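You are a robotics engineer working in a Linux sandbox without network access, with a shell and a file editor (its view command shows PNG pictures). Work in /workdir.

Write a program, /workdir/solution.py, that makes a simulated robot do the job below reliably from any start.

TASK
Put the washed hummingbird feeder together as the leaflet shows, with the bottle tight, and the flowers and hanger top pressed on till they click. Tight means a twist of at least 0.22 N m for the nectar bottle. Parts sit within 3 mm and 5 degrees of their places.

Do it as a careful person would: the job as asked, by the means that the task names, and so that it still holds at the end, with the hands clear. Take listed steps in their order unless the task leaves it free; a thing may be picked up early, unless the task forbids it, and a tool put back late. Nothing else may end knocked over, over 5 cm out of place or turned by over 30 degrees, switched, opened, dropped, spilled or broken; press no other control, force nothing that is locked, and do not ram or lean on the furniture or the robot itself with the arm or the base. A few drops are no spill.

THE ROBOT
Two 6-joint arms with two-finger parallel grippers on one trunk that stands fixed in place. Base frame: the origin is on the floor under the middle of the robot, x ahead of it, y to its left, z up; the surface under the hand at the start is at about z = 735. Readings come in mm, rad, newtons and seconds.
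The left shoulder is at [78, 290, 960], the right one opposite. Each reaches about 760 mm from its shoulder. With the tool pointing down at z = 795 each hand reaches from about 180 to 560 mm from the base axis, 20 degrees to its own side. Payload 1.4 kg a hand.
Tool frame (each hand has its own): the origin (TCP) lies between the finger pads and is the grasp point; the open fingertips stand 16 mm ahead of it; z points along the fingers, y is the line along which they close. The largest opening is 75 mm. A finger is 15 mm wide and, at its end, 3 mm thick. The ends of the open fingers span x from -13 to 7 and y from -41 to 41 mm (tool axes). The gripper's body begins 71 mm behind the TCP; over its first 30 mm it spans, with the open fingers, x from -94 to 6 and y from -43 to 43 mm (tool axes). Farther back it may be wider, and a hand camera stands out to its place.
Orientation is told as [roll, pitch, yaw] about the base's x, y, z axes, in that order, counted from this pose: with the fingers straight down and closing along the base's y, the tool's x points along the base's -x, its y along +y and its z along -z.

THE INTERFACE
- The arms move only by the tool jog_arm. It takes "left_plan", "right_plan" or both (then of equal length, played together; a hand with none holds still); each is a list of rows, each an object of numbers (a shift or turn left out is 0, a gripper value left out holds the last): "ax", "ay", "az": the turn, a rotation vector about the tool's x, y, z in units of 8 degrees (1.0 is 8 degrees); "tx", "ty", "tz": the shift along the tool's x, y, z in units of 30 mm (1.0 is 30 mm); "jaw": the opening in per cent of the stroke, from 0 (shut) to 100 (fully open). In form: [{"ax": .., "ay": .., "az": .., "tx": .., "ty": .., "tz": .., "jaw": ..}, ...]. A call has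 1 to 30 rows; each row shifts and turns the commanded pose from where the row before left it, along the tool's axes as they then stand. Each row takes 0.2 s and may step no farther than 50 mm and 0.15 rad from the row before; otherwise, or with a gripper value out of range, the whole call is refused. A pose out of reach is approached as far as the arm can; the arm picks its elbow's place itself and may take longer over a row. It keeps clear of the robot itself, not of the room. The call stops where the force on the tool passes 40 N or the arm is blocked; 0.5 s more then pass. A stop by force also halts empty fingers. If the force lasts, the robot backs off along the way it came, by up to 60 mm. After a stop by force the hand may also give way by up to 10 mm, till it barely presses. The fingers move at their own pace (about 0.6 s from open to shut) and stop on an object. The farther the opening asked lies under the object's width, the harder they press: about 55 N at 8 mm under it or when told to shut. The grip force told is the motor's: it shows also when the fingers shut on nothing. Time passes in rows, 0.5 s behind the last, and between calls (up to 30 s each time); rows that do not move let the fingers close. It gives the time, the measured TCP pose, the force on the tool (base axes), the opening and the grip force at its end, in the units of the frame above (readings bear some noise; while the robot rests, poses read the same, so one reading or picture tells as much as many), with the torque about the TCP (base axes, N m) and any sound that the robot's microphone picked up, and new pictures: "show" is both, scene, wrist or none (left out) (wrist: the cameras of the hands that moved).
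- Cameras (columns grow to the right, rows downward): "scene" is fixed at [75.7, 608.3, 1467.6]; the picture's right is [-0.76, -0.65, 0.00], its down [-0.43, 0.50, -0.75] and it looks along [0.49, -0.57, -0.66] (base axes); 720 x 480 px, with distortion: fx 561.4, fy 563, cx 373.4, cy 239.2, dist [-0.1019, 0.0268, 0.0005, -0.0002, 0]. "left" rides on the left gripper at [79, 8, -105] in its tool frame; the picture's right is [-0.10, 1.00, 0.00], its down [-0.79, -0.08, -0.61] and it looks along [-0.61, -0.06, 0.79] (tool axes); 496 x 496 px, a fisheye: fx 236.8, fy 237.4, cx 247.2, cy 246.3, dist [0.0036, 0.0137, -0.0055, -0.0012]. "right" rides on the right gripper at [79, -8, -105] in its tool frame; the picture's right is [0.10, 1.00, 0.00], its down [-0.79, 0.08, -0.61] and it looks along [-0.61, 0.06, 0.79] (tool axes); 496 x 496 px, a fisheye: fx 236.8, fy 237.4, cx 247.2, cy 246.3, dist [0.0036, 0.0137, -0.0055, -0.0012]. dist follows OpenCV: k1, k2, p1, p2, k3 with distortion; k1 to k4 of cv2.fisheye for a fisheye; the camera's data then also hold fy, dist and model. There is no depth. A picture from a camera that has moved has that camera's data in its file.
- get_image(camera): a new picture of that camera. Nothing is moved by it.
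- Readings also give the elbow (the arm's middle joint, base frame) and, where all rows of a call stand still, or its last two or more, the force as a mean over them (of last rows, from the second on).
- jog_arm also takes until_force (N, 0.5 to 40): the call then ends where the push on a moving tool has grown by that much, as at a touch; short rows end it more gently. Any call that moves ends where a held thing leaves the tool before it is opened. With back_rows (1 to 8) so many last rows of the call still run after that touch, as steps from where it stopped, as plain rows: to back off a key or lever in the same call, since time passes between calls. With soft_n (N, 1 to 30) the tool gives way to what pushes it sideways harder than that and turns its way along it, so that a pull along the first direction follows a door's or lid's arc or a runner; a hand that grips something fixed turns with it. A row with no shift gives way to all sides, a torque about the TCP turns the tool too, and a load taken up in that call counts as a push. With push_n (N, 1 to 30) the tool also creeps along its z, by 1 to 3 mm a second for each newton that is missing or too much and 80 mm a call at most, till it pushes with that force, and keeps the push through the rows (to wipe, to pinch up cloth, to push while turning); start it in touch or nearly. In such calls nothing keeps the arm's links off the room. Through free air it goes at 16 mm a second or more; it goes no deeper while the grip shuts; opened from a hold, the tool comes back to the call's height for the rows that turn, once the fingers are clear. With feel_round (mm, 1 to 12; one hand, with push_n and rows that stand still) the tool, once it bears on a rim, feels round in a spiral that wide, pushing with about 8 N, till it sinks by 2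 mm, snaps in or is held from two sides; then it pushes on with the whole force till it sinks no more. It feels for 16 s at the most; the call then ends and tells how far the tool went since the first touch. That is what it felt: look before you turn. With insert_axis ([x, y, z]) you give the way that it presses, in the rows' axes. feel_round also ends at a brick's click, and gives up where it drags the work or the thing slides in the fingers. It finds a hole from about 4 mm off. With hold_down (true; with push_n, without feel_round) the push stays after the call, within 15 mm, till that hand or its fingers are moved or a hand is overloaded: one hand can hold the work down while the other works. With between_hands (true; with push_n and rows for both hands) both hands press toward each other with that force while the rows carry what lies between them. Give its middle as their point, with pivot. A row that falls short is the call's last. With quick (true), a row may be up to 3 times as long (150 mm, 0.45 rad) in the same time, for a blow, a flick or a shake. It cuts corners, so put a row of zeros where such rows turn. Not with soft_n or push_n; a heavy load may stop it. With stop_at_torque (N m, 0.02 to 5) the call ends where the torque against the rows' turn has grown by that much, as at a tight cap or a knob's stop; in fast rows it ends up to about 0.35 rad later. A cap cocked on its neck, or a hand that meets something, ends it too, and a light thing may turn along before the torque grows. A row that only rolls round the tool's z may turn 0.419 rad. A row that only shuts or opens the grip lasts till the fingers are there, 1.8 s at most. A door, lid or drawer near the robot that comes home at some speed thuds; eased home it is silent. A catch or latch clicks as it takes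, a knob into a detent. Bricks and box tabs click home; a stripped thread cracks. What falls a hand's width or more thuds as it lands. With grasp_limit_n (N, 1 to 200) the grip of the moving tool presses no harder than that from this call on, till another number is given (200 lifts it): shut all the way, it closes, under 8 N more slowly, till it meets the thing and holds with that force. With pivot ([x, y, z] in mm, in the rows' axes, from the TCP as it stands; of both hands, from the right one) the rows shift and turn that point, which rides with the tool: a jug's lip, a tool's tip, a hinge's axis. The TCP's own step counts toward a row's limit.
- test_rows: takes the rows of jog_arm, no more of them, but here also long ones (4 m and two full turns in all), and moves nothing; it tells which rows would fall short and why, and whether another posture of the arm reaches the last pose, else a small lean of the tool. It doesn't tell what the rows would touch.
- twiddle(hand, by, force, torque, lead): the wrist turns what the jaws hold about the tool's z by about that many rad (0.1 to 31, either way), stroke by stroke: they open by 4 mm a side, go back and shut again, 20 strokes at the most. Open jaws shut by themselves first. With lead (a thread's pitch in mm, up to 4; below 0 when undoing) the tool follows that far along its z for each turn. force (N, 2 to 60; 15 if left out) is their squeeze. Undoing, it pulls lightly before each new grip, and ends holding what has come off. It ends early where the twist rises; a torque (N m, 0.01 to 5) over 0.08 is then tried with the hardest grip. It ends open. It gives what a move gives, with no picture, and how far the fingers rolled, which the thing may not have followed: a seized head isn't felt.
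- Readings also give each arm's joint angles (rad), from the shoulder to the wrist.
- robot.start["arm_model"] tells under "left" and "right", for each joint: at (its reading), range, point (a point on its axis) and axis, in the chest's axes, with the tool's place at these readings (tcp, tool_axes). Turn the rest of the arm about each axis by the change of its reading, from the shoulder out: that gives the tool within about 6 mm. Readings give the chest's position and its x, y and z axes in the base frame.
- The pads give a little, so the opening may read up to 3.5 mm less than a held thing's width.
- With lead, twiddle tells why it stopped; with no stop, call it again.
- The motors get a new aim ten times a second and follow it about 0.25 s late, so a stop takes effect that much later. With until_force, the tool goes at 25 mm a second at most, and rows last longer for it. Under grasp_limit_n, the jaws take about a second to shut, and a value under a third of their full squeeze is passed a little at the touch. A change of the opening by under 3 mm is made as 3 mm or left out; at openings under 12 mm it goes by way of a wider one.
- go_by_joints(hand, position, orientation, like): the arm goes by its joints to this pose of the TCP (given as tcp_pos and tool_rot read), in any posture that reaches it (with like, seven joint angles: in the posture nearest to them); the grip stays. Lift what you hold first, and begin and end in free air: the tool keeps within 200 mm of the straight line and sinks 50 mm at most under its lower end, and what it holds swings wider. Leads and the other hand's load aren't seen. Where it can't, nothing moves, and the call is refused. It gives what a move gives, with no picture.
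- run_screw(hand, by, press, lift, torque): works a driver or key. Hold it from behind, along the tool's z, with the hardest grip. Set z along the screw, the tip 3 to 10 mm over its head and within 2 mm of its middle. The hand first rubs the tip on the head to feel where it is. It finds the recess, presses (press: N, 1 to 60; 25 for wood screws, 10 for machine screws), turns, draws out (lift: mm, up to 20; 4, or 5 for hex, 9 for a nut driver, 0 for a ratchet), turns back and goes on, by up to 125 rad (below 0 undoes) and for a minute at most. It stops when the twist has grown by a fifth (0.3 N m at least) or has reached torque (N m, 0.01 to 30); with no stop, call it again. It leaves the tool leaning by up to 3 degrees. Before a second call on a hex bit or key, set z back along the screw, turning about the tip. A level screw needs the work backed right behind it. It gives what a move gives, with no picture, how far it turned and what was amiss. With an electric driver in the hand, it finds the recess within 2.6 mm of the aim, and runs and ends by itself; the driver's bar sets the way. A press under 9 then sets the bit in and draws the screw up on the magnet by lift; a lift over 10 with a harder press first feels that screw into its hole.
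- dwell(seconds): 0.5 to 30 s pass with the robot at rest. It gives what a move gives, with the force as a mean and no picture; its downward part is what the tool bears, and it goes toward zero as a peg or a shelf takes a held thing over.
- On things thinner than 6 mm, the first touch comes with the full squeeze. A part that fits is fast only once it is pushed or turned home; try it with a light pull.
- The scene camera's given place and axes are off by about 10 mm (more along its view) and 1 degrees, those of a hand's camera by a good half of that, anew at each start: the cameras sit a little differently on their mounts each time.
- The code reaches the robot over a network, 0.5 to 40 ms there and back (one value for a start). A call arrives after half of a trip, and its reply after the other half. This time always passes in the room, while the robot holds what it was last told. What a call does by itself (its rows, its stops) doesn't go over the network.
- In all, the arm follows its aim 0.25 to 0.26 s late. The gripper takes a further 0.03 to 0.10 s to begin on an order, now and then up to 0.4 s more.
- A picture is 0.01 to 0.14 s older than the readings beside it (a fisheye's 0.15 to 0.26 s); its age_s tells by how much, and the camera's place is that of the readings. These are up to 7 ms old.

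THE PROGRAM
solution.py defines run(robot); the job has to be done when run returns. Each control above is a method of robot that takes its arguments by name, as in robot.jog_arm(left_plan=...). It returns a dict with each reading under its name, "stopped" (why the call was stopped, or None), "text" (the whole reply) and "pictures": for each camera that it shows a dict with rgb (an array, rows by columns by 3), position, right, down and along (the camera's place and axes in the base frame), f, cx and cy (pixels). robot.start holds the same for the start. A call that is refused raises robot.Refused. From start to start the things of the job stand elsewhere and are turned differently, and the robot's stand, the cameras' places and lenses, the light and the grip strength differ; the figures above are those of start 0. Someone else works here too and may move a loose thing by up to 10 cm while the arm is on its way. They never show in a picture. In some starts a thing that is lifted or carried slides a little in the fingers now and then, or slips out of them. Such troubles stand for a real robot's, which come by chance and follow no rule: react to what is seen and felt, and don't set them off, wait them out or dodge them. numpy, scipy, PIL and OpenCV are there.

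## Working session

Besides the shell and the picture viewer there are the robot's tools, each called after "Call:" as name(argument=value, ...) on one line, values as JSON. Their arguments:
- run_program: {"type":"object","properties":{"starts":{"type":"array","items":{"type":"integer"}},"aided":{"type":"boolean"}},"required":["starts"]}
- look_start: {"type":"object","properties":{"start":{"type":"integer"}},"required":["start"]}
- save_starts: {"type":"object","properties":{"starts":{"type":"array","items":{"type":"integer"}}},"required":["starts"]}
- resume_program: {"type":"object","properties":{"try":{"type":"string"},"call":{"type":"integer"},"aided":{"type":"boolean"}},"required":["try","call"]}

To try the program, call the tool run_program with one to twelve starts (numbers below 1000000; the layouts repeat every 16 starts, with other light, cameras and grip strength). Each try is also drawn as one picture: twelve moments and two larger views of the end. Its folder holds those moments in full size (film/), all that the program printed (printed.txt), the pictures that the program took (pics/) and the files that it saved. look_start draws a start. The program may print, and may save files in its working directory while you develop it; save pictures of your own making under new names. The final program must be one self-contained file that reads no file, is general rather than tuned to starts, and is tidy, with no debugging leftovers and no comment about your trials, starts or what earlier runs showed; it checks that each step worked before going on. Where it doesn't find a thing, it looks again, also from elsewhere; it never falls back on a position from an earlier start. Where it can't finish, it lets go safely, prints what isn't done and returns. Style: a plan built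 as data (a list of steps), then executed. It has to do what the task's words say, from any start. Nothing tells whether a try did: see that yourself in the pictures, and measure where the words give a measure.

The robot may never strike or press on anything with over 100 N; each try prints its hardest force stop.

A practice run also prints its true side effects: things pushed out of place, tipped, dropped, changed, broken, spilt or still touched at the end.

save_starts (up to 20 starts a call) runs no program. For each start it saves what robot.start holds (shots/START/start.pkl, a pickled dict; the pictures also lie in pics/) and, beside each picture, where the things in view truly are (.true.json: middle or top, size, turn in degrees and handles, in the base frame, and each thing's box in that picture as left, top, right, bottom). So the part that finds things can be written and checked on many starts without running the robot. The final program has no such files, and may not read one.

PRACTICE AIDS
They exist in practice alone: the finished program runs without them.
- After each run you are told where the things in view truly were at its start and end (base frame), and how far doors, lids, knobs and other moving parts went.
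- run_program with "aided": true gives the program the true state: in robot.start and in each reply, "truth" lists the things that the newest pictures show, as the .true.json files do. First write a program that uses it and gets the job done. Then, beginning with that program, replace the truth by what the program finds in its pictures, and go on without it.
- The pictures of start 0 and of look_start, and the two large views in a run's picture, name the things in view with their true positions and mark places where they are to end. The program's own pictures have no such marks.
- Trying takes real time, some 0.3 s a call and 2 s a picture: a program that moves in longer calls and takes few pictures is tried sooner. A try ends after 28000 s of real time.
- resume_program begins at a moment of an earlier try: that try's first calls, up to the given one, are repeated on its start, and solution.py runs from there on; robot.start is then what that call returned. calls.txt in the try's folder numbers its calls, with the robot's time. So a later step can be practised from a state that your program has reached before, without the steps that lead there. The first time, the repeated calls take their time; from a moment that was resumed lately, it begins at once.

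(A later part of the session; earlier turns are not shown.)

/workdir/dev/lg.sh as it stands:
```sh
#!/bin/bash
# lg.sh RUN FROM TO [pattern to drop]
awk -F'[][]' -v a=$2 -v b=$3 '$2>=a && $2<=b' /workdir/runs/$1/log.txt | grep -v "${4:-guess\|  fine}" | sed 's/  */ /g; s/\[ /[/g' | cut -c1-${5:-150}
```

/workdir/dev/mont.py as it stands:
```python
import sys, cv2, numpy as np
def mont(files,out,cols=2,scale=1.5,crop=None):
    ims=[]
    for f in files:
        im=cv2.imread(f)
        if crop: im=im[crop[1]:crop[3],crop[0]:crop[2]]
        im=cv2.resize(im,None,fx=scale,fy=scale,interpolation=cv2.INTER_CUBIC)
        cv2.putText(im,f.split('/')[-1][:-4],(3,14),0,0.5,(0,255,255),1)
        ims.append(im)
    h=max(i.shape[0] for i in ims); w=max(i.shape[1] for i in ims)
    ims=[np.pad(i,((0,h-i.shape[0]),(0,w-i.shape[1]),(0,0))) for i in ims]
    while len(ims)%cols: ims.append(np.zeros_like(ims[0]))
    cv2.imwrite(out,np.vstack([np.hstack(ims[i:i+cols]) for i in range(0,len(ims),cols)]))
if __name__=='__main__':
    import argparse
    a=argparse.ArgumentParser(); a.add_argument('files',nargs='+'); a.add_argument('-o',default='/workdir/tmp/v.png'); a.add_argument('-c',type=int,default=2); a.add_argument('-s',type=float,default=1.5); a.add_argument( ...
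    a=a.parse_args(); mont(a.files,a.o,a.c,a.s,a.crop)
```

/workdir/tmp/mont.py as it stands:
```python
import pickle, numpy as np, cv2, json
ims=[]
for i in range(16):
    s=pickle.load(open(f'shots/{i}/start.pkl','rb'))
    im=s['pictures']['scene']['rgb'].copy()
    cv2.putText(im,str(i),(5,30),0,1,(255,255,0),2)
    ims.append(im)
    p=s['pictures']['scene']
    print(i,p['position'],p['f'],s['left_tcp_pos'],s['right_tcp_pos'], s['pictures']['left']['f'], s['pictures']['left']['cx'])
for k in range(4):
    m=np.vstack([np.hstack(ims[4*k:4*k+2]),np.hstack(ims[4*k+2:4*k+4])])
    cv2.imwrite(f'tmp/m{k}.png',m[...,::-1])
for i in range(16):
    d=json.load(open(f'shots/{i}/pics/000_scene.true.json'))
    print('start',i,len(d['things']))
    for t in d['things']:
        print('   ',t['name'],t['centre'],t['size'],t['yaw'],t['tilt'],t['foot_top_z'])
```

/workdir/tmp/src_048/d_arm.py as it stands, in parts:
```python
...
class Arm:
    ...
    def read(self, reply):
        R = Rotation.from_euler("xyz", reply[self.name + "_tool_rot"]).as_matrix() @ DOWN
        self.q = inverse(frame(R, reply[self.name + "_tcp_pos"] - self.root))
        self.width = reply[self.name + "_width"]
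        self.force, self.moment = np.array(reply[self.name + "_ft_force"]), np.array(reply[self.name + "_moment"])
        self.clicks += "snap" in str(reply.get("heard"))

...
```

```bash
cd /workdir; dev/lg.sh 050_start52 1080 1340 "guess\|fine\|follow\|touch\|STEP\|seen [hpb]\|raw\|width\|feeder\|enter\|press\|dragged\|found" 100 | head -50; ls runs/050_start52/v{0763,0764,0839,0840,0841,0842,0863,0864,1021,1022,1023,1024,1046,1047,1070}_*.jpg 2>/dev/null; python3 dev/mont.py $(ls runs/050_start52/v{0764,0840,0842,0864,1022,1024,1047,1070}_*.jpg 2>/dev/null) -c 4 -s 0.7
```

```text
[1080] seen flower [760.8 -199.6 744.1] 63.39 0.57 was -inf
[1093] bearing [3.7 2.7 -7.2 0.1 -0.2 -0. ]
[1100] seen flower [761.3 -201.6 745.3] 63.81 0.49 was -inf
[1100] MISHAP the flower did not come along
[1100] drag flower [759.9 -203.5 746.1] right 8.05 [10. -75. 0.] 52.50 [-0.3 -0.8 -0.6] [0.21, 1.29,
[1103] seen flower [762.1 -199.4 743.8] 63.38 0.58 was -inf
[1115] bearing [0.5 -0.4 -8. -0. -0. 0. ]
[1122] seen flower [762.2 -201.4 745.1] 63.52 0.48 was -inf
[1122] MISHAP the flower did not come along
[1122] drag flower [759.9 -203.7 746.2] right 7.93 [10. -75. 0.] 52.50 [-0.3 -0.8 -0.6] [0.21, 1.29,
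[1125] seen flower [761.5 -199.3 744.3] 63.26 0.56 was -inf
[1132] bearing [-4.6 0.3 -8.1 0.2 0.1 0.1]
[1141] seen flower [757.9 -189. 742.5] 0.67 0.23 was -inf
[1141] drag flower [756.3 -191.4 743.4] right 8.10 [15. -75. 0.] 52.50 [-0.2 -0.8 -0.6] [0.2, 1.27, 
[1144] seen flower [757.8 -185.7 742.4] 0.08 0.51 was -inf
[1158] bearing [1.4 0.6 -0.8 0.1 -0.4 0.1]
[1165] seen flower [762.3 -200.1 745.6] 63.85 0.42 was -inf
[1165] drag flower [761.1 -201.6 746.2] right 7.80 [10. -75. 0.] 55.00 [-0.3 -0.8 -0.6] [0.22, 1.28,
[1168] seen flower [761.9 -197.8 744.3] 63.25 0.56 was -inf
[1183] bearing [1.7 0. -4.6 0. -0.4 0. ]
[1189] seen flower [766.5 -197.5 745.1] 67.08 0.46 was -inf
[1189] MISHAP the flower did not come along
[1189] drag flower [763.6 -199.8 746.5] right 7.87 [10. -70. 0.] 55.00 [-0.3 -0.8 -0.6] [0.22, 1.28,
[1192] seen flower [763.7 -196.2 746. ] 67.11 0.48 was -inf
[1207] bearing [2. 0.1 -1.6 0.1 -0.6 -0. ]
[1213] seen flower [765.1 -199.2 746.2] 66.97 0.42 was -inf
[1213] MISHAP the flower did not come along
[1213] drag flower [764.4 -199.9 746.5] right 7.88 [5. -70. 0.] 52.50 [-0.2 -0.8 -0.6] [0.18, 1.29, 
[1216] seen flower [765.7 -198.1 744.4] 67.12 0.56 was -inf
[1229] bearing [-0.6 0.2 -9.3 -0.2 0.3 0. ]
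[1235] seen flower [762.7 -199. 745.4] 63.94 0.41 was -inf
[1235] MISHAP the flower did not come along
[1235] drag flower [761.5 -200.4 746.1] right 8.06 [10. -75. 0.] 55.00 [-0.2 -0.8 -0.6] [0.18, 1.25,
[1238] seen flower [760.7 -197. 745.8] 63.54 0.49 was -inf
[1251] bearing [-0.1 -1.2 -7.4 0.2 -0.7 -0.2]
[1259] seen flower [776.6 -214.6 741.8] 178.20 0.58 was -inf
[1259] drag flower [773.4 -218.7 743.6] right 8.01 [0. -70. 0.] 55.00 [-0.2 -0.8 -0.6] [0.15, 1.32, 
[1262] seen flower [775.3 -214.1 741.7] 179.98 0.58 was -inf
[1276] bearing [2.8 -1.3 -3.6 0.1 -0.8 -0.1]
[1284] seen flower [776.9 -290.6 742.8] 179.93 0.66 was -inf
[1284] drag flower [776.2 -291.3 743.2] right 7.96 [-70. -20. 0.] 55.00 [-0.1 -0.8 -0.6] [0.01, 1.31
[1287] seen flower [777.3 -290. 742.7] 179.74 0.67 was -inf
[1301] bearing [1.4 0.1 -4.3 0. -0.2 -0. ]
[1310] seen flower [707.6 -313.4 743. ] 179.34 0.66 was -inf
[1310] leg flower [707. -314.1 743.3] 179.34 right 6.92 None [333.8 -254.3 759.2] 50.17 32.00
[1313] seen flower [707.6 -312.6 742.3] 179.58 0.52 was -inf
[1321] at [-0.8 3.4 0.1 -0.1 -0.6 0. ]
[1326] at [0.5 -0.1 2.8 -0.7 0.9 -0.2]
[1329] at [-0.1 -0.3 -0. 0.6 -1. 0.3]
runs/050_start52/v0764_6.jpg
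runs/050_start52/v0840_5.jpg
runs/050_start52/v0864_8.jpg
runs/050_start52/v1022_8.jpg
runs/050_start52/v1047_1.jpg
runs/050_start52/v1070_4.jpg
```

View /workdir/tmp/v.png

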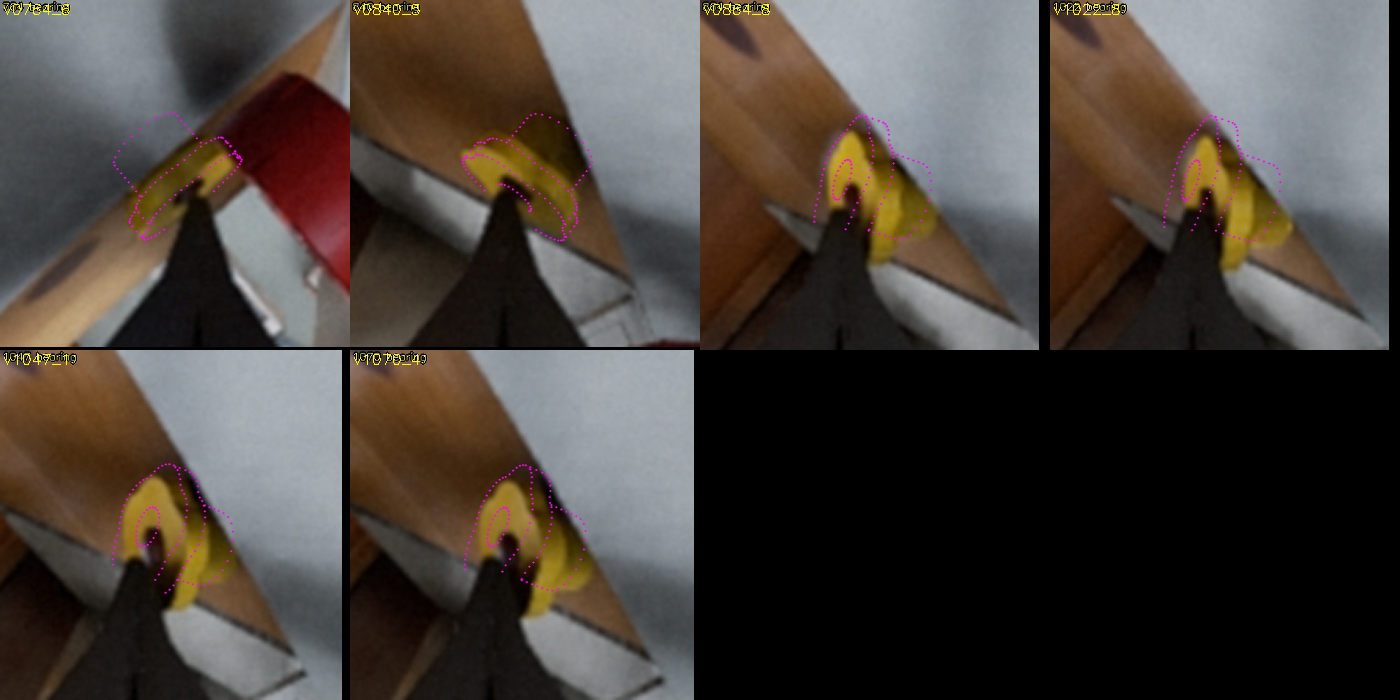

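```bash
cd /workdir; cat > tmp/dg.py <<'EOF'
"""drag outcomes: dg.py RUNGLOB"""
import re,glob,sys,numpy as np
for f in sorted(sum((glob.glob(f'/workdir/runs/{a}*/log.txt') for a in sys.argv[1:]),[])):
    L=open(f).read().split('\n'); out=[]
    for i,l in enumerate(L):
        m=re.match(r'\[(\d+)\]\s+bearing \[(.*)\]',l)
        if m:
            d=[x for x in L[:i] if re.match(r'\[\d+\] drag ',x)][-1]; kind=d.split()[2]
            def seen(x): k=re.search(r'seen %s \[(.*)\] (\S+) \S+ was -inf'%kind,x); return k and (np.array(k[1].split(),float),float(k[2]))
            a=[s for s in map(seen,L[:i]) if s][-1:]; b=[s for s in map(seen,L[i:]) if s][:1]
            if a and b: out.append(f"{m[1]}:{kind[0]}{a[0][1]:.0f}>{b[0][1]:.0f} z{float(m[2].split()[2]):.0f} {np.linalg.norm(a[0][0]-b[0][0]):.0f}mm")
    if out: print(f.split('/')[-2],' | '.join(out))
EOF
python3 tmp/dg.py 043 050; cat tmp/tk.py; python3 tmp/tk.py 050 flower,perch,bottle,hanger,cover,dish | tail -40
```

```text
043_start36 847:b90>90 z-2 25mm | 906:f0>67 z-1 7mm | 932:f66>67 z-4 2mm | 955:f67>180 z-5 25mm | 980:f179>180 z-5 66mm | 1005:f180>179 z-4 77mm
043_start41 746:f0>1 z-2 37mm
043_start45 707:f179>180 z-3 76mm | 732:f179>180 z-4 76mm
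043_start47 697:f0>179 z-2 12mm | 722:f1>10 z-0 11mm | 745:f0>0 z-1 2mm | 771:f0>65 z-1 17mm | 795:f66>179 z-8 22mm | 821:f179>180 z-4 74mm | 849:f179>179 z-4 66mm
050_start52 739:b90>90 z-2 2mm | 763:f0>0 z-1 3mm | 790:b90>90 z-2 2mm | 814:b91>91 z-2 10mm | 839:f0>63 z-0 10mm | 863:f63>64 z-9 4mm | 886:f63>0 z-9 13mm | 911:b90>90 z-2 8mm | 936:b90>90 z-2 13mm | 996:f0>63 z-0 9mm | 1021:f63>64 z-10 2mm | 1046:f64>68 z-7 5mm | 1069:f67>64 z-8 2mm | 1093:f63>64 z-7 2mm | 1115:f63>64 z-8 2mm | 1132:f63>1 z-8 11mm | 1158:f0>64 z-1 15mm | 1183:f63>67 z-5 5mm | 1207:f67>67 z-2 3mm | 1229:f67>64 z-9 3mm | 1251:f64>178 z-7 24mm | 1276:f180>180 z-4 77mm | 1301:f180>179 z-4 74mm
050_start55 765:f178>179 z-5 74mm | 793:f179>180 z-4 81mm
050_start61 682:f179>179 z-3 77mm | 706:f180>179 z-4 76mm
050_start63 838:f0>66 z-0 9mm | 861:f65>179 z-5 33mm | 887:f179>180 z-4 79mm
import sys,glob,re,numpy as np
pat=sys.argv[1]; kinds=sys.argv[2].split(',')
for f in sorted(glob.glob(f'/workdir/runs/{pat}*/log.txt')):
    for blk in open(f).read().split('==== STEP'):
        m=re.search(r'\[(\d+)\] leg (\w+) \[(.*?)\] (\S+) (\w+) (\S+) (\S+) \[(.*?)\] (\S+) (\S+)',blk)
        if not m or m[2] not in kinds: continue
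        at=re.findall(r'  at \[(.*?)\]',blk)
        if not at: continue
        w=re.search(r'width (\S+) (\S+)',blk); raw=re.search(r'raw \[(.*?)\]',blk)
        mis=re.findall(r'MISHAP (.*)',blk)
        bad=bool(mis) or (w and float(w[1])<float(w[2])-2.2) or len(at)>2
        if len(sys.argv)>3 or bad: print(f.split('/')[-2][9:],m[1],m[2],'tilt',round(float(m[4])),'lean',round(float(m[9])),'->',round(float(m[10])),m[7],'raw',' '.join(raw[1].split()),'| at',len(at),' '.join(at[-1].split()[:3]),'| w',w and (w[1],w[2]),[x[:20]+x[45:75] for x in mis] or '')
49 627 flower tilt 178 lean 53 -> 35 None raw 9.4 1.2 -3.1 | at 3 -2.8 3.4 -4.8 | w ('0.00', '17.40') ['the fingers missed t']
49 675 flower tilt 66 lean 36 -> 30 0 raw -0.1 0.4 2.5 | at 1 -0.6 1.3 -0.9 | w ('28.10', '28.30') ['the left arm stoppedhand): the held thing left the']
49 767 bottle tilt 1 lean 34 -> 34 0 raw 2.2 0.9 -1.8 | at 3 -0.9 0.6 -0.9 | w ('55.10', '55') 
51 278 dish tilt 0 lean 0 -> 0 1 raw 110.2 39.8 -0.6 | at 3 -1.1 -0.7 -2.6 | w ('21.90', '21.80') 
51 745 bottle tilt 92 lean 27 -> 65 0 raw -0.2 0.1 -2. | at 1 0.6 1. -0.6 | w ('55.10', '55') ['the right arm stoppeh, approached as far as the ar']
52 659 flower tilt 1 lean 15 -> 15 0 raw -0.5 0.9 1.1 | at 3 1. 0.1 0.3 | w ('28.00', '28.30') 
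52 705 bottle tilt 90 lean 33 -> 15 None raw 0.5 -0.3 -0.8 | at 1 3.8 2.6 -1.1 | w None ['a place is out of re']
52 943 bottle tilt 90 lean 56 -> 55 None raw 4. 11.1 -2. | at 3 0.2 -1. -1.3 | w ('55.20', '55') 
52 1310 flower tilt 179 lean 50 -> 32 None raw 3.3 0.6 -1.1 | at 3 -0.1 -0.3 -0. | w ('16.20', '17.40') 
55 422 cover tilt 6 lean 32 -> 35 None raw 9.6 -1.6 -7.1 | at 3 -0.3 -0.6 -2.4 | w ('37.50', '38') 
55 662 flower tilt 1 lean 41 -> 40 None raw 2.4 -1.3 -1.3 | at 3 -3.3 -1.5 -3.5 | w ('27.00', '28.30') 
55 698 flower tilt 1 lean 14 -> 15 0 raw -1.6 -0.4 1.9 | at 3 -0.1 -0.6 -0.4 | w ('28.40', '28.30') 
55 803 flower tilt 180 lean 50 -> 32 None raw 3.3 0.5 -1.2 | at 3 -2.9 -3.5 -3.5 | w ('16.20', '17.40') 
56 359 perch tilt 2 lean 25 -> 25 0 raw -0.8 -1.3 1.3 | at 1 -0.4 -0. 0.6 | w ('15.60', '15.90') ['the left arm stoppedhand): the held thing left the']
58 205 flower tilt 1 lean 10 -> 10 None raw -0.7 -0.5 1.2 | at 3 -0.2 1.1 0.7 | w ('27.50', '28.30') 
58 489 cover tilt 0 lean 35 -> 35 None raw 2.1 0.2 -1.3 | at 2 -1.5 0.7 -0.8 | w ('37.60', '38') ['the left arm stoppedhand): the held thing left the']
58 519 cover tilt 1 lean 30 -> 30 0 raw 1.7 1. -1.5 | at 3 0.1 -0.2 -0.7 | w ('37.40', '38') 
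58 769 flower tilt 69 lean 49 -> 20 0 raw -6.8 11.6 3.8 | at 3 0.2 0.1 0.4 | w ('27.90', '28.30') 
59 296 perch tilt 8 lean 22 -> 15 0 raw 0. 0. 0. | at 1 0.8 0.9 0.9 | w ('15.70', '15.90') ['the left arm stoppedhand): the held thing left the']
59 396 dish tilt 0 lean 0 -> 0 0 raw 96. -10.8 -0.3 | at 3 0.2 0.4 0.6 | w ('21.80', '21.80') 
59 467 cover tilt 1 lean 25 -> 25 0 raw 2.3 0.1 -1.9 | at 3 0.5 -0.3 -0. | w ('36.50', '38') 
59 574 flower tilt 4 lean 4 -> 0 2 raw -1. -0.3 1.7 | at 1 0.3 -0.1 0.5 | w ('27.50', '28.30') ['the right arm stoppet hand): the held thing left t']
59 1128 hanger tilt 0 lean 30 -> 30 0 raw 3.8 -0. -2.4 | at 3 -1.2 1.1 -1.7 | w ('55.40', '55') 
60 228 perch tilt 2 lean 24 -> 25 0 raw -1.5 -0.3 1.3 | at 1 -0.8 -1.2 -0.9 | w ('15.60', '15.90') ['the perch does not s']
61 69 bottle tilt 91 lean 44 -> 45 None raw 4.6 1.9 -2.3 | at 3 1. 0.2 2.5 | w ('53.90', '55') 
63 81 flower tilt 1 lean 1 -> 0 None raw -2.2 -0.5 4.4 | at 3 0.5 0.1 0.3 | w ('27.20', '28.30') 
63 553 flower tilt 177 lean 52 -> 32 None raw -5.9 12.1 3.8 | at 3 1.8 -0.7 3.1 | w ('17.00', '17.40') 
63 586 flower tilt 65 lean 50 -> 15 2 raw -5. -11.9 3.9 | at 1 1.5 -1.2 0.2 | w ('28.20', '28.30') ['the flower does not ']
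63 897 flower tilt 180 lean 50 -> 32 None raw 6.5 0.2 -2.7 | at 3 -0.2 3.5 -0.4 | w ('16.30', '17.40') 
```

```bash
cd /workdir && wc -l dev/src/*.py && cat dev/src/j_hands.py
```

```text
   215 dev/src/a_geom.py
    70 dev/src/b_parts.py
   194 dev/src/c_vision.py
   252 dev/src/d_arm.py
   132 dev/src/e_world.py
   320 dev/src/f_plan.py
   247 dev/src/g_find.py
   114 dev/src/h_start.py
   148 dev/src/i_look.py
   370 dev/src/j_hands.py
   194 dev/src/k_job.py
  2256 total
from i_look import *  # dev
# ---------------------------------------------------------------------------
# Taking, setting down and fitting
# ---------------------------------------------------------------------------

SIDESTEP = np.array([0.012, 0, 0, 0, 0.025, 0.04])  # more than the friction holds back the joints that a hop does not move


def opening(width):
    return min(width + SLACK, WIDEST)


def usable(world, arm, pose, width, ignore):
    """Whether the arm reaches the pose and the hand has room there."""
    return arm.leeway(arm.joints(pose)) > 0 and world.room(pose[None], hand_skin(round(width)), ignore)[0] > -0.5


def take(world, leg, part):
    """Picks the part up as planned, led by what the hand's camera shows on the way."""
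    arm, planned = leg.arm, part.pose
    grip = inv(planned) @ leg.pick

    def pick():
        return aligned(part.kind, part.pose, planned) @ grip

    arm.jaws(opening(leg.width))
    go(world, arm, backed(leg.pick))
    see(world, arm, part)
    log("  found", gap(leg.pick, pick()))  # dev
    if norm(gap(leg.pick, pick()) * [1, 1, 1, 50, 50, 50]) > 15 or not usable(world, arm, pick(), opening(leg.width), [part]):
        raise Mishap(f"the {part.kind} lies otherwise than it seemed to")
    log("  raw", gap(part.pose, part.seen)[:3])  # dev
    if part is not world.dish:
        part.pose = shift(np.clip(gap(part.seen, part.pose)[:3] / 2, -1.5, 1.5)) @ part.seen
    arm.glide(backed(pick(), 14), 7)
    arm.settle(backed(pick(), 14), 1.5, 3)
    arm.glide(pick(), 4)
    for _ in range(3):
        arm.settle(pick(), 1.0, 4)
        see_closely(world, arm, part, arm.look())
        log("  at", gap(arm.pose, pick()))  # dev
        if norm(gap(arm.pose, pick())[:3]) < 2:
            break
    if gap(pick(), arm.pose)[2] > 5:
        raise Mishap(f"the fingers do not get down to the {part.kind}")
    arm.ease()
    arm.in_hand = inv(arm.pose) @ part.pose
    if not arm.pinch(leg.width):
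        raise Mishap(f"the fingers missed the {part.kind}")
    arm.held = part
    lift(arm, 25)
    if part is not world.dish:
        view = arm.look()
        see_held(world, arm, view)
        sketch(view, [(part.shape, part.pose)], "held")  # dev


def lift(arm, height):
    """Raises the hand straight up, as far as it reaches."""
    path = arm.joints(line(arm.pose, shift(Z * height) @ arm.pose, 6))
    arm.follow(path[np.cumprod(arm.leeway(path) > -0.03) > 0])


def let_go(world, arm):
    """Opens the fingers and backs off."""
    arm.ease()
    arm.held = None
    arm.jaws(opening(arm.width))
    path = arm.joints(line(arm.pose, backed(arm.pose, 35), 7))
    arm.follow(path[np.cumprod(arm.leeway(path) > -0.03) > 0])


def set_down(world, arm, pose):
    """Sets the held part down at the pose."""
    part, carried = arm.held, world.carried(arm.held)
    go(world, arm, shift(Z * 20) @ pose @ inv(arm.in_hand))
    view = arm.look()
    world.put(part, arm.pose @ arm.in_hand)
    with suppress(Mishap):
        see_closely(world, arm, part, view)
    arm.in_hand = inv(arm.pose) @ part.pose
    take_stock(world, view, held=part)
    pose = aligned(part.kind, pose, part.pose)
    poses = [T for T in shift(np.outer((0, 3, 6, 10), Z)) @ pose if usable(world, arm, T @ inv(arm.in_hand), arm.width, carried)]
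    if not poses or world.room(pose[None], part_skin(part.kind), carried)[0] < -1.5:
        raise Mishap(f"there is no room to set the {part.kind} down")
    pose = poses[0]
    arm.settle(shift(Z * 12) @ pose @ inv(arm.in_hand), 1.5, 3)
    arm.glide(shift(Z * -3) @ pose @ inv(arm.in_hand), 3)
    world.put(part, pose)
    let_go(world, arm)
    see(world, arm, part)


def bear_down(arm, point, force):
    """Presses the point of the tool down, up to the force or a click."""
    clicks, step = arm.clicks, np.clip(force / 3, 2, 3)
    for _ in range(14):
        arm.command([arm.aim + arm.lead(-step * Z, point) * k / 2 for k in (1, 2)])
        log("    press", arm.force, arm.pose[:3, 3])  # dev
        if arm.clicks > clicks or arm.force[2] > force:
            break


def touch_down(arm, goal):
    """Lowers the tool over the goal until it meets something, at most down to the goal."""
    for _ in range(10):
        miss = gap(arm.pose, goal)
        arm.glide(nudge(arm.pose, np.maximum(miss, np.r_[[-np.inf] * 2, -2.5, [-np.inf] * 3]) * 0.8))
        log("    touch", gap(goal, arm.pose), arm.force)  # dev
        if arm.force[2] > 3.2 or gap(goal, arm.pose)[2] < 1:
            break


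def drag(world, arm, part, pose, way):
    """Draws a part along the way, with a corner of the shut fingertips hooked into its crown."""
    pose, planned = shift(-crown(part)) @ pose, crown(part)
    arm.jaws(0)
    go(world, arm, shift(planned + 25 * Z) @ pose)
    see(world, arm, part)
    log("  found", crown(part) - planned, gap(part.pose, part.seen)[:3])  # dev
    if norm(crown(part) - planned) > 15:
        raise Mishap(f"the {part.kind} lies otherwise than it seemed to")
    if part is not world.dish:
        part.pose = part.seen
    arm.glide(shift(crown(part) + 10 * Z) @ pose, 5)
    arm.settle(shift(crown(part) + 7 * Z) @ pose, 1.5, 3)
    see_closely(world, arm, part, arm.look())
    touch_down(arm, shift(crown(part) + world.shake * world.rng.normal(size=3) * (1, 1, 0) - 9 * Z) @ pose)
    start = arm.pose
    log("  bearing", gap(shift(crown(part)) @ pose, start))  # dev
    sketch(arm.look(), [(part.shape, part.pose)], "bearing")  # dev
    for piece in np.array_split(way, len(way) // 3 + 1):
        arm.follow(arm.joints(shift(piece + Z * gap(start, arm.pose)[2]) @ start))
        log("  dragged", gap(start, arm.pose), arm.force)  # dev
        if slipped := gap(start, arm.pose)[2] < -6:
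            break
    sketch(arm.look(), [(part.shape, shift(gap(start, arm.pose)[:3]) @ part.pose)], "dragged")  # dev
    arm.command(sweep(arm.aim, arm.q, 10))
    world.put(part, shift(gap(start, arm.pose)[:3] * (1, 1, 0) * (not slipped)) @ part.pose)
    lift(arm, 30)
    see(world, arm, part)
    if norm(crown(part) - planned) < 8:
        raise Mishap(f"the {part.kind} did not come along")


def stand_off(world, arm, seat, *borne):
    """Looks at the held part and its seat together; gives the seat, turned as the part is.

    Where a Mishap is to be borne, what cannot be seen is taken to be where it was."""
    part, view = arm.held, arm.look()
    part.pose = arm.pose @ arm.in_hand
    with suppress(*borne):
        see_feeder(world, view, world.base(part.kind))
    with suppress(*borne):
        see_held(world, arm, view)
    sketch(view, [(part.shape, part.pose), (world.base(part.kind).shape, world.base(part.kind).pose, (0, 255, 255))], "fit")  # dev
    return aligned(part.kind, world.seat(*seat), part.pose)


def hop(arm, move, height):
    """Shifts the command by a move while lifted. Each joint comes in from the same side, and so rests as it did before."""
    start = arm.tool(arm.aim)
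    goal = move @ start
    top = max(start[2, 3], goal[2, 3]) + height
    over = [shift(Z * (top - T[2, 3])) @ T for T in (start, goal)]
    up, down = arm.joints(line(start, over[0], 8)), arm.joints(line(over[1], goal, 3))
    above = arm.joints(over[1])
    arm.command(np.vstack([up, sweep(up[-1], above + SIDESTEP), above + SIDESTEP, above, above, down]))


def is_caught(world, arm, seat):
    """Whether the bottle's nut has taken the thread: a light pull then does not lift it off the post."""
    rest, start = arm.aim, arm.tool(arm.aim)
    arm.command(arm.joints(line(start, shift(Z * 26) @ start, 5)))
    goal = stand_off(world, arm, seat, Mishap)
    log("  pulled", gap(goal, arm.held.pose), arm.force)  # dev
    caught = gap(goal, arm.held.pose)[2] < JOINTS["bottle"].ledge + 3
    arm.command(sweep(arm.aim, rest, 4))
    return caught


def press(arm, point, force):
    """Bears down and eases off again; tells whether there was a click."""
    rest, clicks = arm.aim, arm.clicks
    with suppress(Mishap):
        bear_down(arm, point, force)
        arm.command(sweep(arm.aim, rest))
    return arm.clicks > clicks


def lower(world, arm, seat, goal):
    """Slides the held part down its peg."""
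    part = arm.held
    for _ in range(4):
        miss = gap(part.pose, goal)
        miss[:3] = *miss[:2].clip(-1.5, 1.5), miss[2] - 3
        miss[3:] *= rad(0.7 if part.kind == "cover" else 2) < norm(miss[3:]) < rad(6)
        arm.glide(nudge(part.pose, miss) @ inv(arm.in_hand), 3)
        goal = stand_off(world, arm, seat, Mishap)
        log("  lower", gap(goal, part.pose), arm.force)  # dev
        if gap(goal, part.pose)[2] < 2.5 or arm.force[2] > 4:
            break
    press(arm, part.middle, 2.5)


def goes_home(world, arm, seat, goal):
    """After a try at the peg: takes the held part home if it has gone on, and tells whether it has."""
    part, joint = arm.held, JOINTS[seat[0]]
    off = gap(goal, part.pose)
    if norm(off[:2]) > 4:
        return False
    if part.kind == "bottle":
        return is_caught(world, arm, seat)
    if off[2] > joint.ledge - 3:
        return False
    if joint.clicks:
        return press(arm, part.middle, 24)
    lower(world, arm, seat, goal)
    return True


def next_spot(missed):
    """Where, from its seeming place, the peg most likely is, after tries at these spots have missed it."""
    spots = np.mgrid[-14:15, -14:15].reshape(2, -1).T * 0.25
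    odds = (1 + (spots ** 2).sum(1) / 4) ** -3
    for spot in missed:
        odds *= 1 - 0.85 * np.exp(-((spots - spot) ** 2).sum(1) / 0.8)
    return spots[(np.exp(-((spots[:, None] - spots) ** 2).sum(2)) @ odds).argmax()]


def line_up(world, arm, seat, hover):
    """Brings the held part to rest so high over its seat."""
    part = arm.held
    for round_ in range(5):
        goal = stand_off(world, arm, seat)
        log("  enter", round_, 0, gap(goal, part.pose), arm.force)  # dev
        if round_ == 0 and not usable(world, arm, goal @ inv(arm.in_hand), arm.width, [part]):
            raise Mishap(f"the {part.kind} cannot be fitted with this grip")
        miss = gap(part.pose, shift(Z * hover) @ goal)
        miss[3:] *= norm(miss[3:]) > rad(0.7 if part.kind == "cover" else 2.5) or round_ == 0
        if round_ == 4 or (round_ > 0 and norm(miss * [1, 1, 0.4, 25, 25, 25]) < 1.2):
            return miss
        hop(arm, nudge(part.pose, miss) @ inv(part.pose), 12)


def fit_on(world, arm, seat, pose):
    """Puts the held part on its seat, trying spot after spot till it sinks over the peg; pose is where it was planned to sit."""
    part, ledge = arm.held, JOINTS[seat[0]].ledge
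    hover, depth = ledge + 4 + 6 * (part.kind == "cover"), ledge - 10
    go(world, arm, shift(Z * (ledge + 18)) @ pose @ inv(arm.in_hand))
    miss = line_up(world, arm, seat, hover) + np.r_[0, 0, depth - hover, 0, 0, 0]
    missed, aim = [], np.zeros(2)
    for _ in range(20):
        hop(arm, nudge(part.pose, miss) @ inv(part.pose), 12 + (hover - depth) * bool(missed))
        goal = stand_off(world, arm, seat, Mishap)
        log("  enter", 10 + len(missed), 1, gap(goal, part.pose), arm.force)  # dev
        landed = arm.aim
        if goes_home(world, arm, seat, goal):
            break
        if arm.aim is not landed:
            goal = stand_off(world, arm, seat, Mishap)
        # It rests on the peg, and so its distance from the camera is known.
        along, excess = part.middle - (arm.pose @ arm.mount)[:3, 3], gap(goal, part.pose)[2] - ledge
        if abs(excess) < 7 and (abs(excess) > 1.2 or not missed):
            part.pose = shift(-excess * along / along[2]) @ part.pose
            arm.in_hand = inv(arm.pose) @ part.pose
        miss = gap(part.pose, goal)
        missed.append(-miss[:2])
        chance = (missed[-1] - aim) * 0.35 * (norm(missed[-1] - aim) < 1.8 and len(missed) > 1)  # of the miss, this much will not repeat
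        aim = next_spot(missed)
        miss[:3] = *(miss[:2] + aim + chance), 0
        miss[3:] *= norm(miss[3:]) > rad(0.7 if part.kind == "cover" else 2.5)
    else:
        raise Mishap(f"the {part.kind} does not go on")
    part.pose = shift(Z * THREAD * (part.kind == "bottle")) @ aligned(part.kind, world.seat(*seat), part.pose)
    world.mounted[seat] = part
    let_go(world, arm)
    check_seat(world, arm, seat)


def check_seat(world, arm, seat):
    part, view = world.mounted[seat], arm.look()
    see_feeder(world, view, world.base(part.kind))
    follow_part(world, view, part, arm.pose)
    sketch(view, [(p.shape, p.pose) for p in world.feeder], "check")  # dev
    miss = gap(aligned(part.kind, world.seat(*seat), part.pose), part.pose)
    log("  seated", seat, miss)  # dev
    if part.kind in ("perch", "cover") and (norm(miss[:3]) > 2.2 or norm(miss[3:]) > rad(4)):
        del world.mounted[seat]
        raise Mishap(f"the {part.kind} does not sit right")


# ---------------------------------------------------------------------------
# Screwing the bottle down
# ---------------------------------------------------------------------------

STROKE = 105  # degrees
TIGHT = 0.29  # N m as read: the twist asked for, the wrist's friction and a margin


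def plan_stroke(world):
    """The arm and its grip, from the bottle's foot, for the easiest stroke."""
    foot = shift(world.mounted["bottle", 0].pose[:3, 3])
    options, poses, found = grips("bottle"), foot @ frame(about(2, rad(np.arange(0, -360, -15)))), []
    lean = np.degrees(np.arccos(-options.poses[:, 2, 2]))
    for arm in world.arms:
        cost = effort(world, arm, "bottle", poses, [world.mounted["bottle", 0]])
        cost = np.mean([np.roll(cost, -k, 0) for k in range(STROKE // 15 + 1)], axis=0) + options.costs + 0.04 * lean
        n, g = np.unravel_index(cost.argmin(), cost.shape)
        found.append((cost[n, g], arm, inv(foot) @ poses[n] @ options.poses[g]))
    cost, arm, grip = min(found, key=lambda option: option[0])
    log("stroke", arm.name, cost, grip[:3, 3], angle(grip[:3, 2], -Z))  # dev
    if cost == np.inf:
        raise Mishap("the bottle cannot be turned where it stands")
    return arm, grip


def twist(arm, foot, grip, step, force):
    """Grips the bottle, bears down on it and turns it through a stroke; tells whether it came up tight on the way."""
    arm.settle(foot @ grip, 1.2, 4)
    arm.jaws(0)
    if not 48 < arm.width < 60:
        raise Mishap("the fingers missed the bottle")
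    idle, felt = arm.aim - arm.q, [0, 0]
    for _ in range(int(np.ceil(force / 4))):
        arm.command([arm.aim + arm.lead(-Z * force / np.ceil(force / 4), foot[:3, 3])])
    calm, pressed = arm.twist(foot[:3, 3]), arm.pose
    for turned in np.arange(step, STROKE + 1, step):
        goal = foot @ turn(-Z * rad(turned)) @ inv(foot) @ pressed
        goal[2, 3] = arm.pose[2, 3] - PITCH * step / 360
        arm.glide(goal)
        felt.append(arm.twist(foot[:3, 3]) - calm / 2)
        log("    twist", turned, gap(goal, arm.pose), arm.force, arm.moment * 1000, felt[-1])  # dev
        tight = min(felt[-3:]) > TIGHT or felt[-1] > 2 * TIGHT
        if tight:
            break
    for _ in range(2):
        arm.command(sweep(arm.aim, arm.q + idle))
    arm.jaws(WIDEST)
    return tight


def tighten(world):
    """Runs the bottle down stroke by stroke. Once the dish turns along, it bears down so that the mat holds the dish."""
    bottle = world.mounted["bottle", 0]
    arm, grip = plan_stroke(world)
    arm.jaws(WIDEST)
    go(world, arm, backed(shift(bottle.pose[:3, 3]) @ grip, 45))
    see_feeder(world, arm.look(), world.dish)
    arm.glide(shift(bottle.pose[:3, 3]) @ grip, 6)
    down = False
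    for _ in range(16):
        foot, before = shift(bottle.pose[:3, 3]), world.dish.pose
        tight = twist(arm, foot, grip, *((5, 26) if down else (STROKE / 5, 3)))
        turned = heading(arm.pose @ inv(grip))
        arm.follow(arm.joints(foot @ frame(about(2, np.linspace(turned, 0, 2 + int(abs(turned) / 0.12)))) @ grip))
        view = arm.look()
        see_feeder(world, view, world.dish, spun=True)
        screen(view, world, bottle)
        fit = best_fit([view], bottle.shape, bottle.pose, spread((0.3, 0.3, 1.5), 0.3), 3)
        rise = gap(world.seat("bottle", 0), fit.pose)[2]
        bottle.pose = shift(Z * rise) @ world.seat("bottle", 0)
        sketch(view, [(p.shape, p.pose) for p in world.feeder], "screw")  # dev
        log("  stroked", tight, rise, fit.score, gap(before, world.dish.pose))  # dev
        world.tight = tight and down and rise < 2.5
        down = down or tight or abs(heading(inv(before) @ world.dish.pose)) > rad(6) or rise < 0.5
        if world.tight or norm(gap(world.site, world.dish.pose)[:2]) > 40:
            break
    let_go(world, arm)
```

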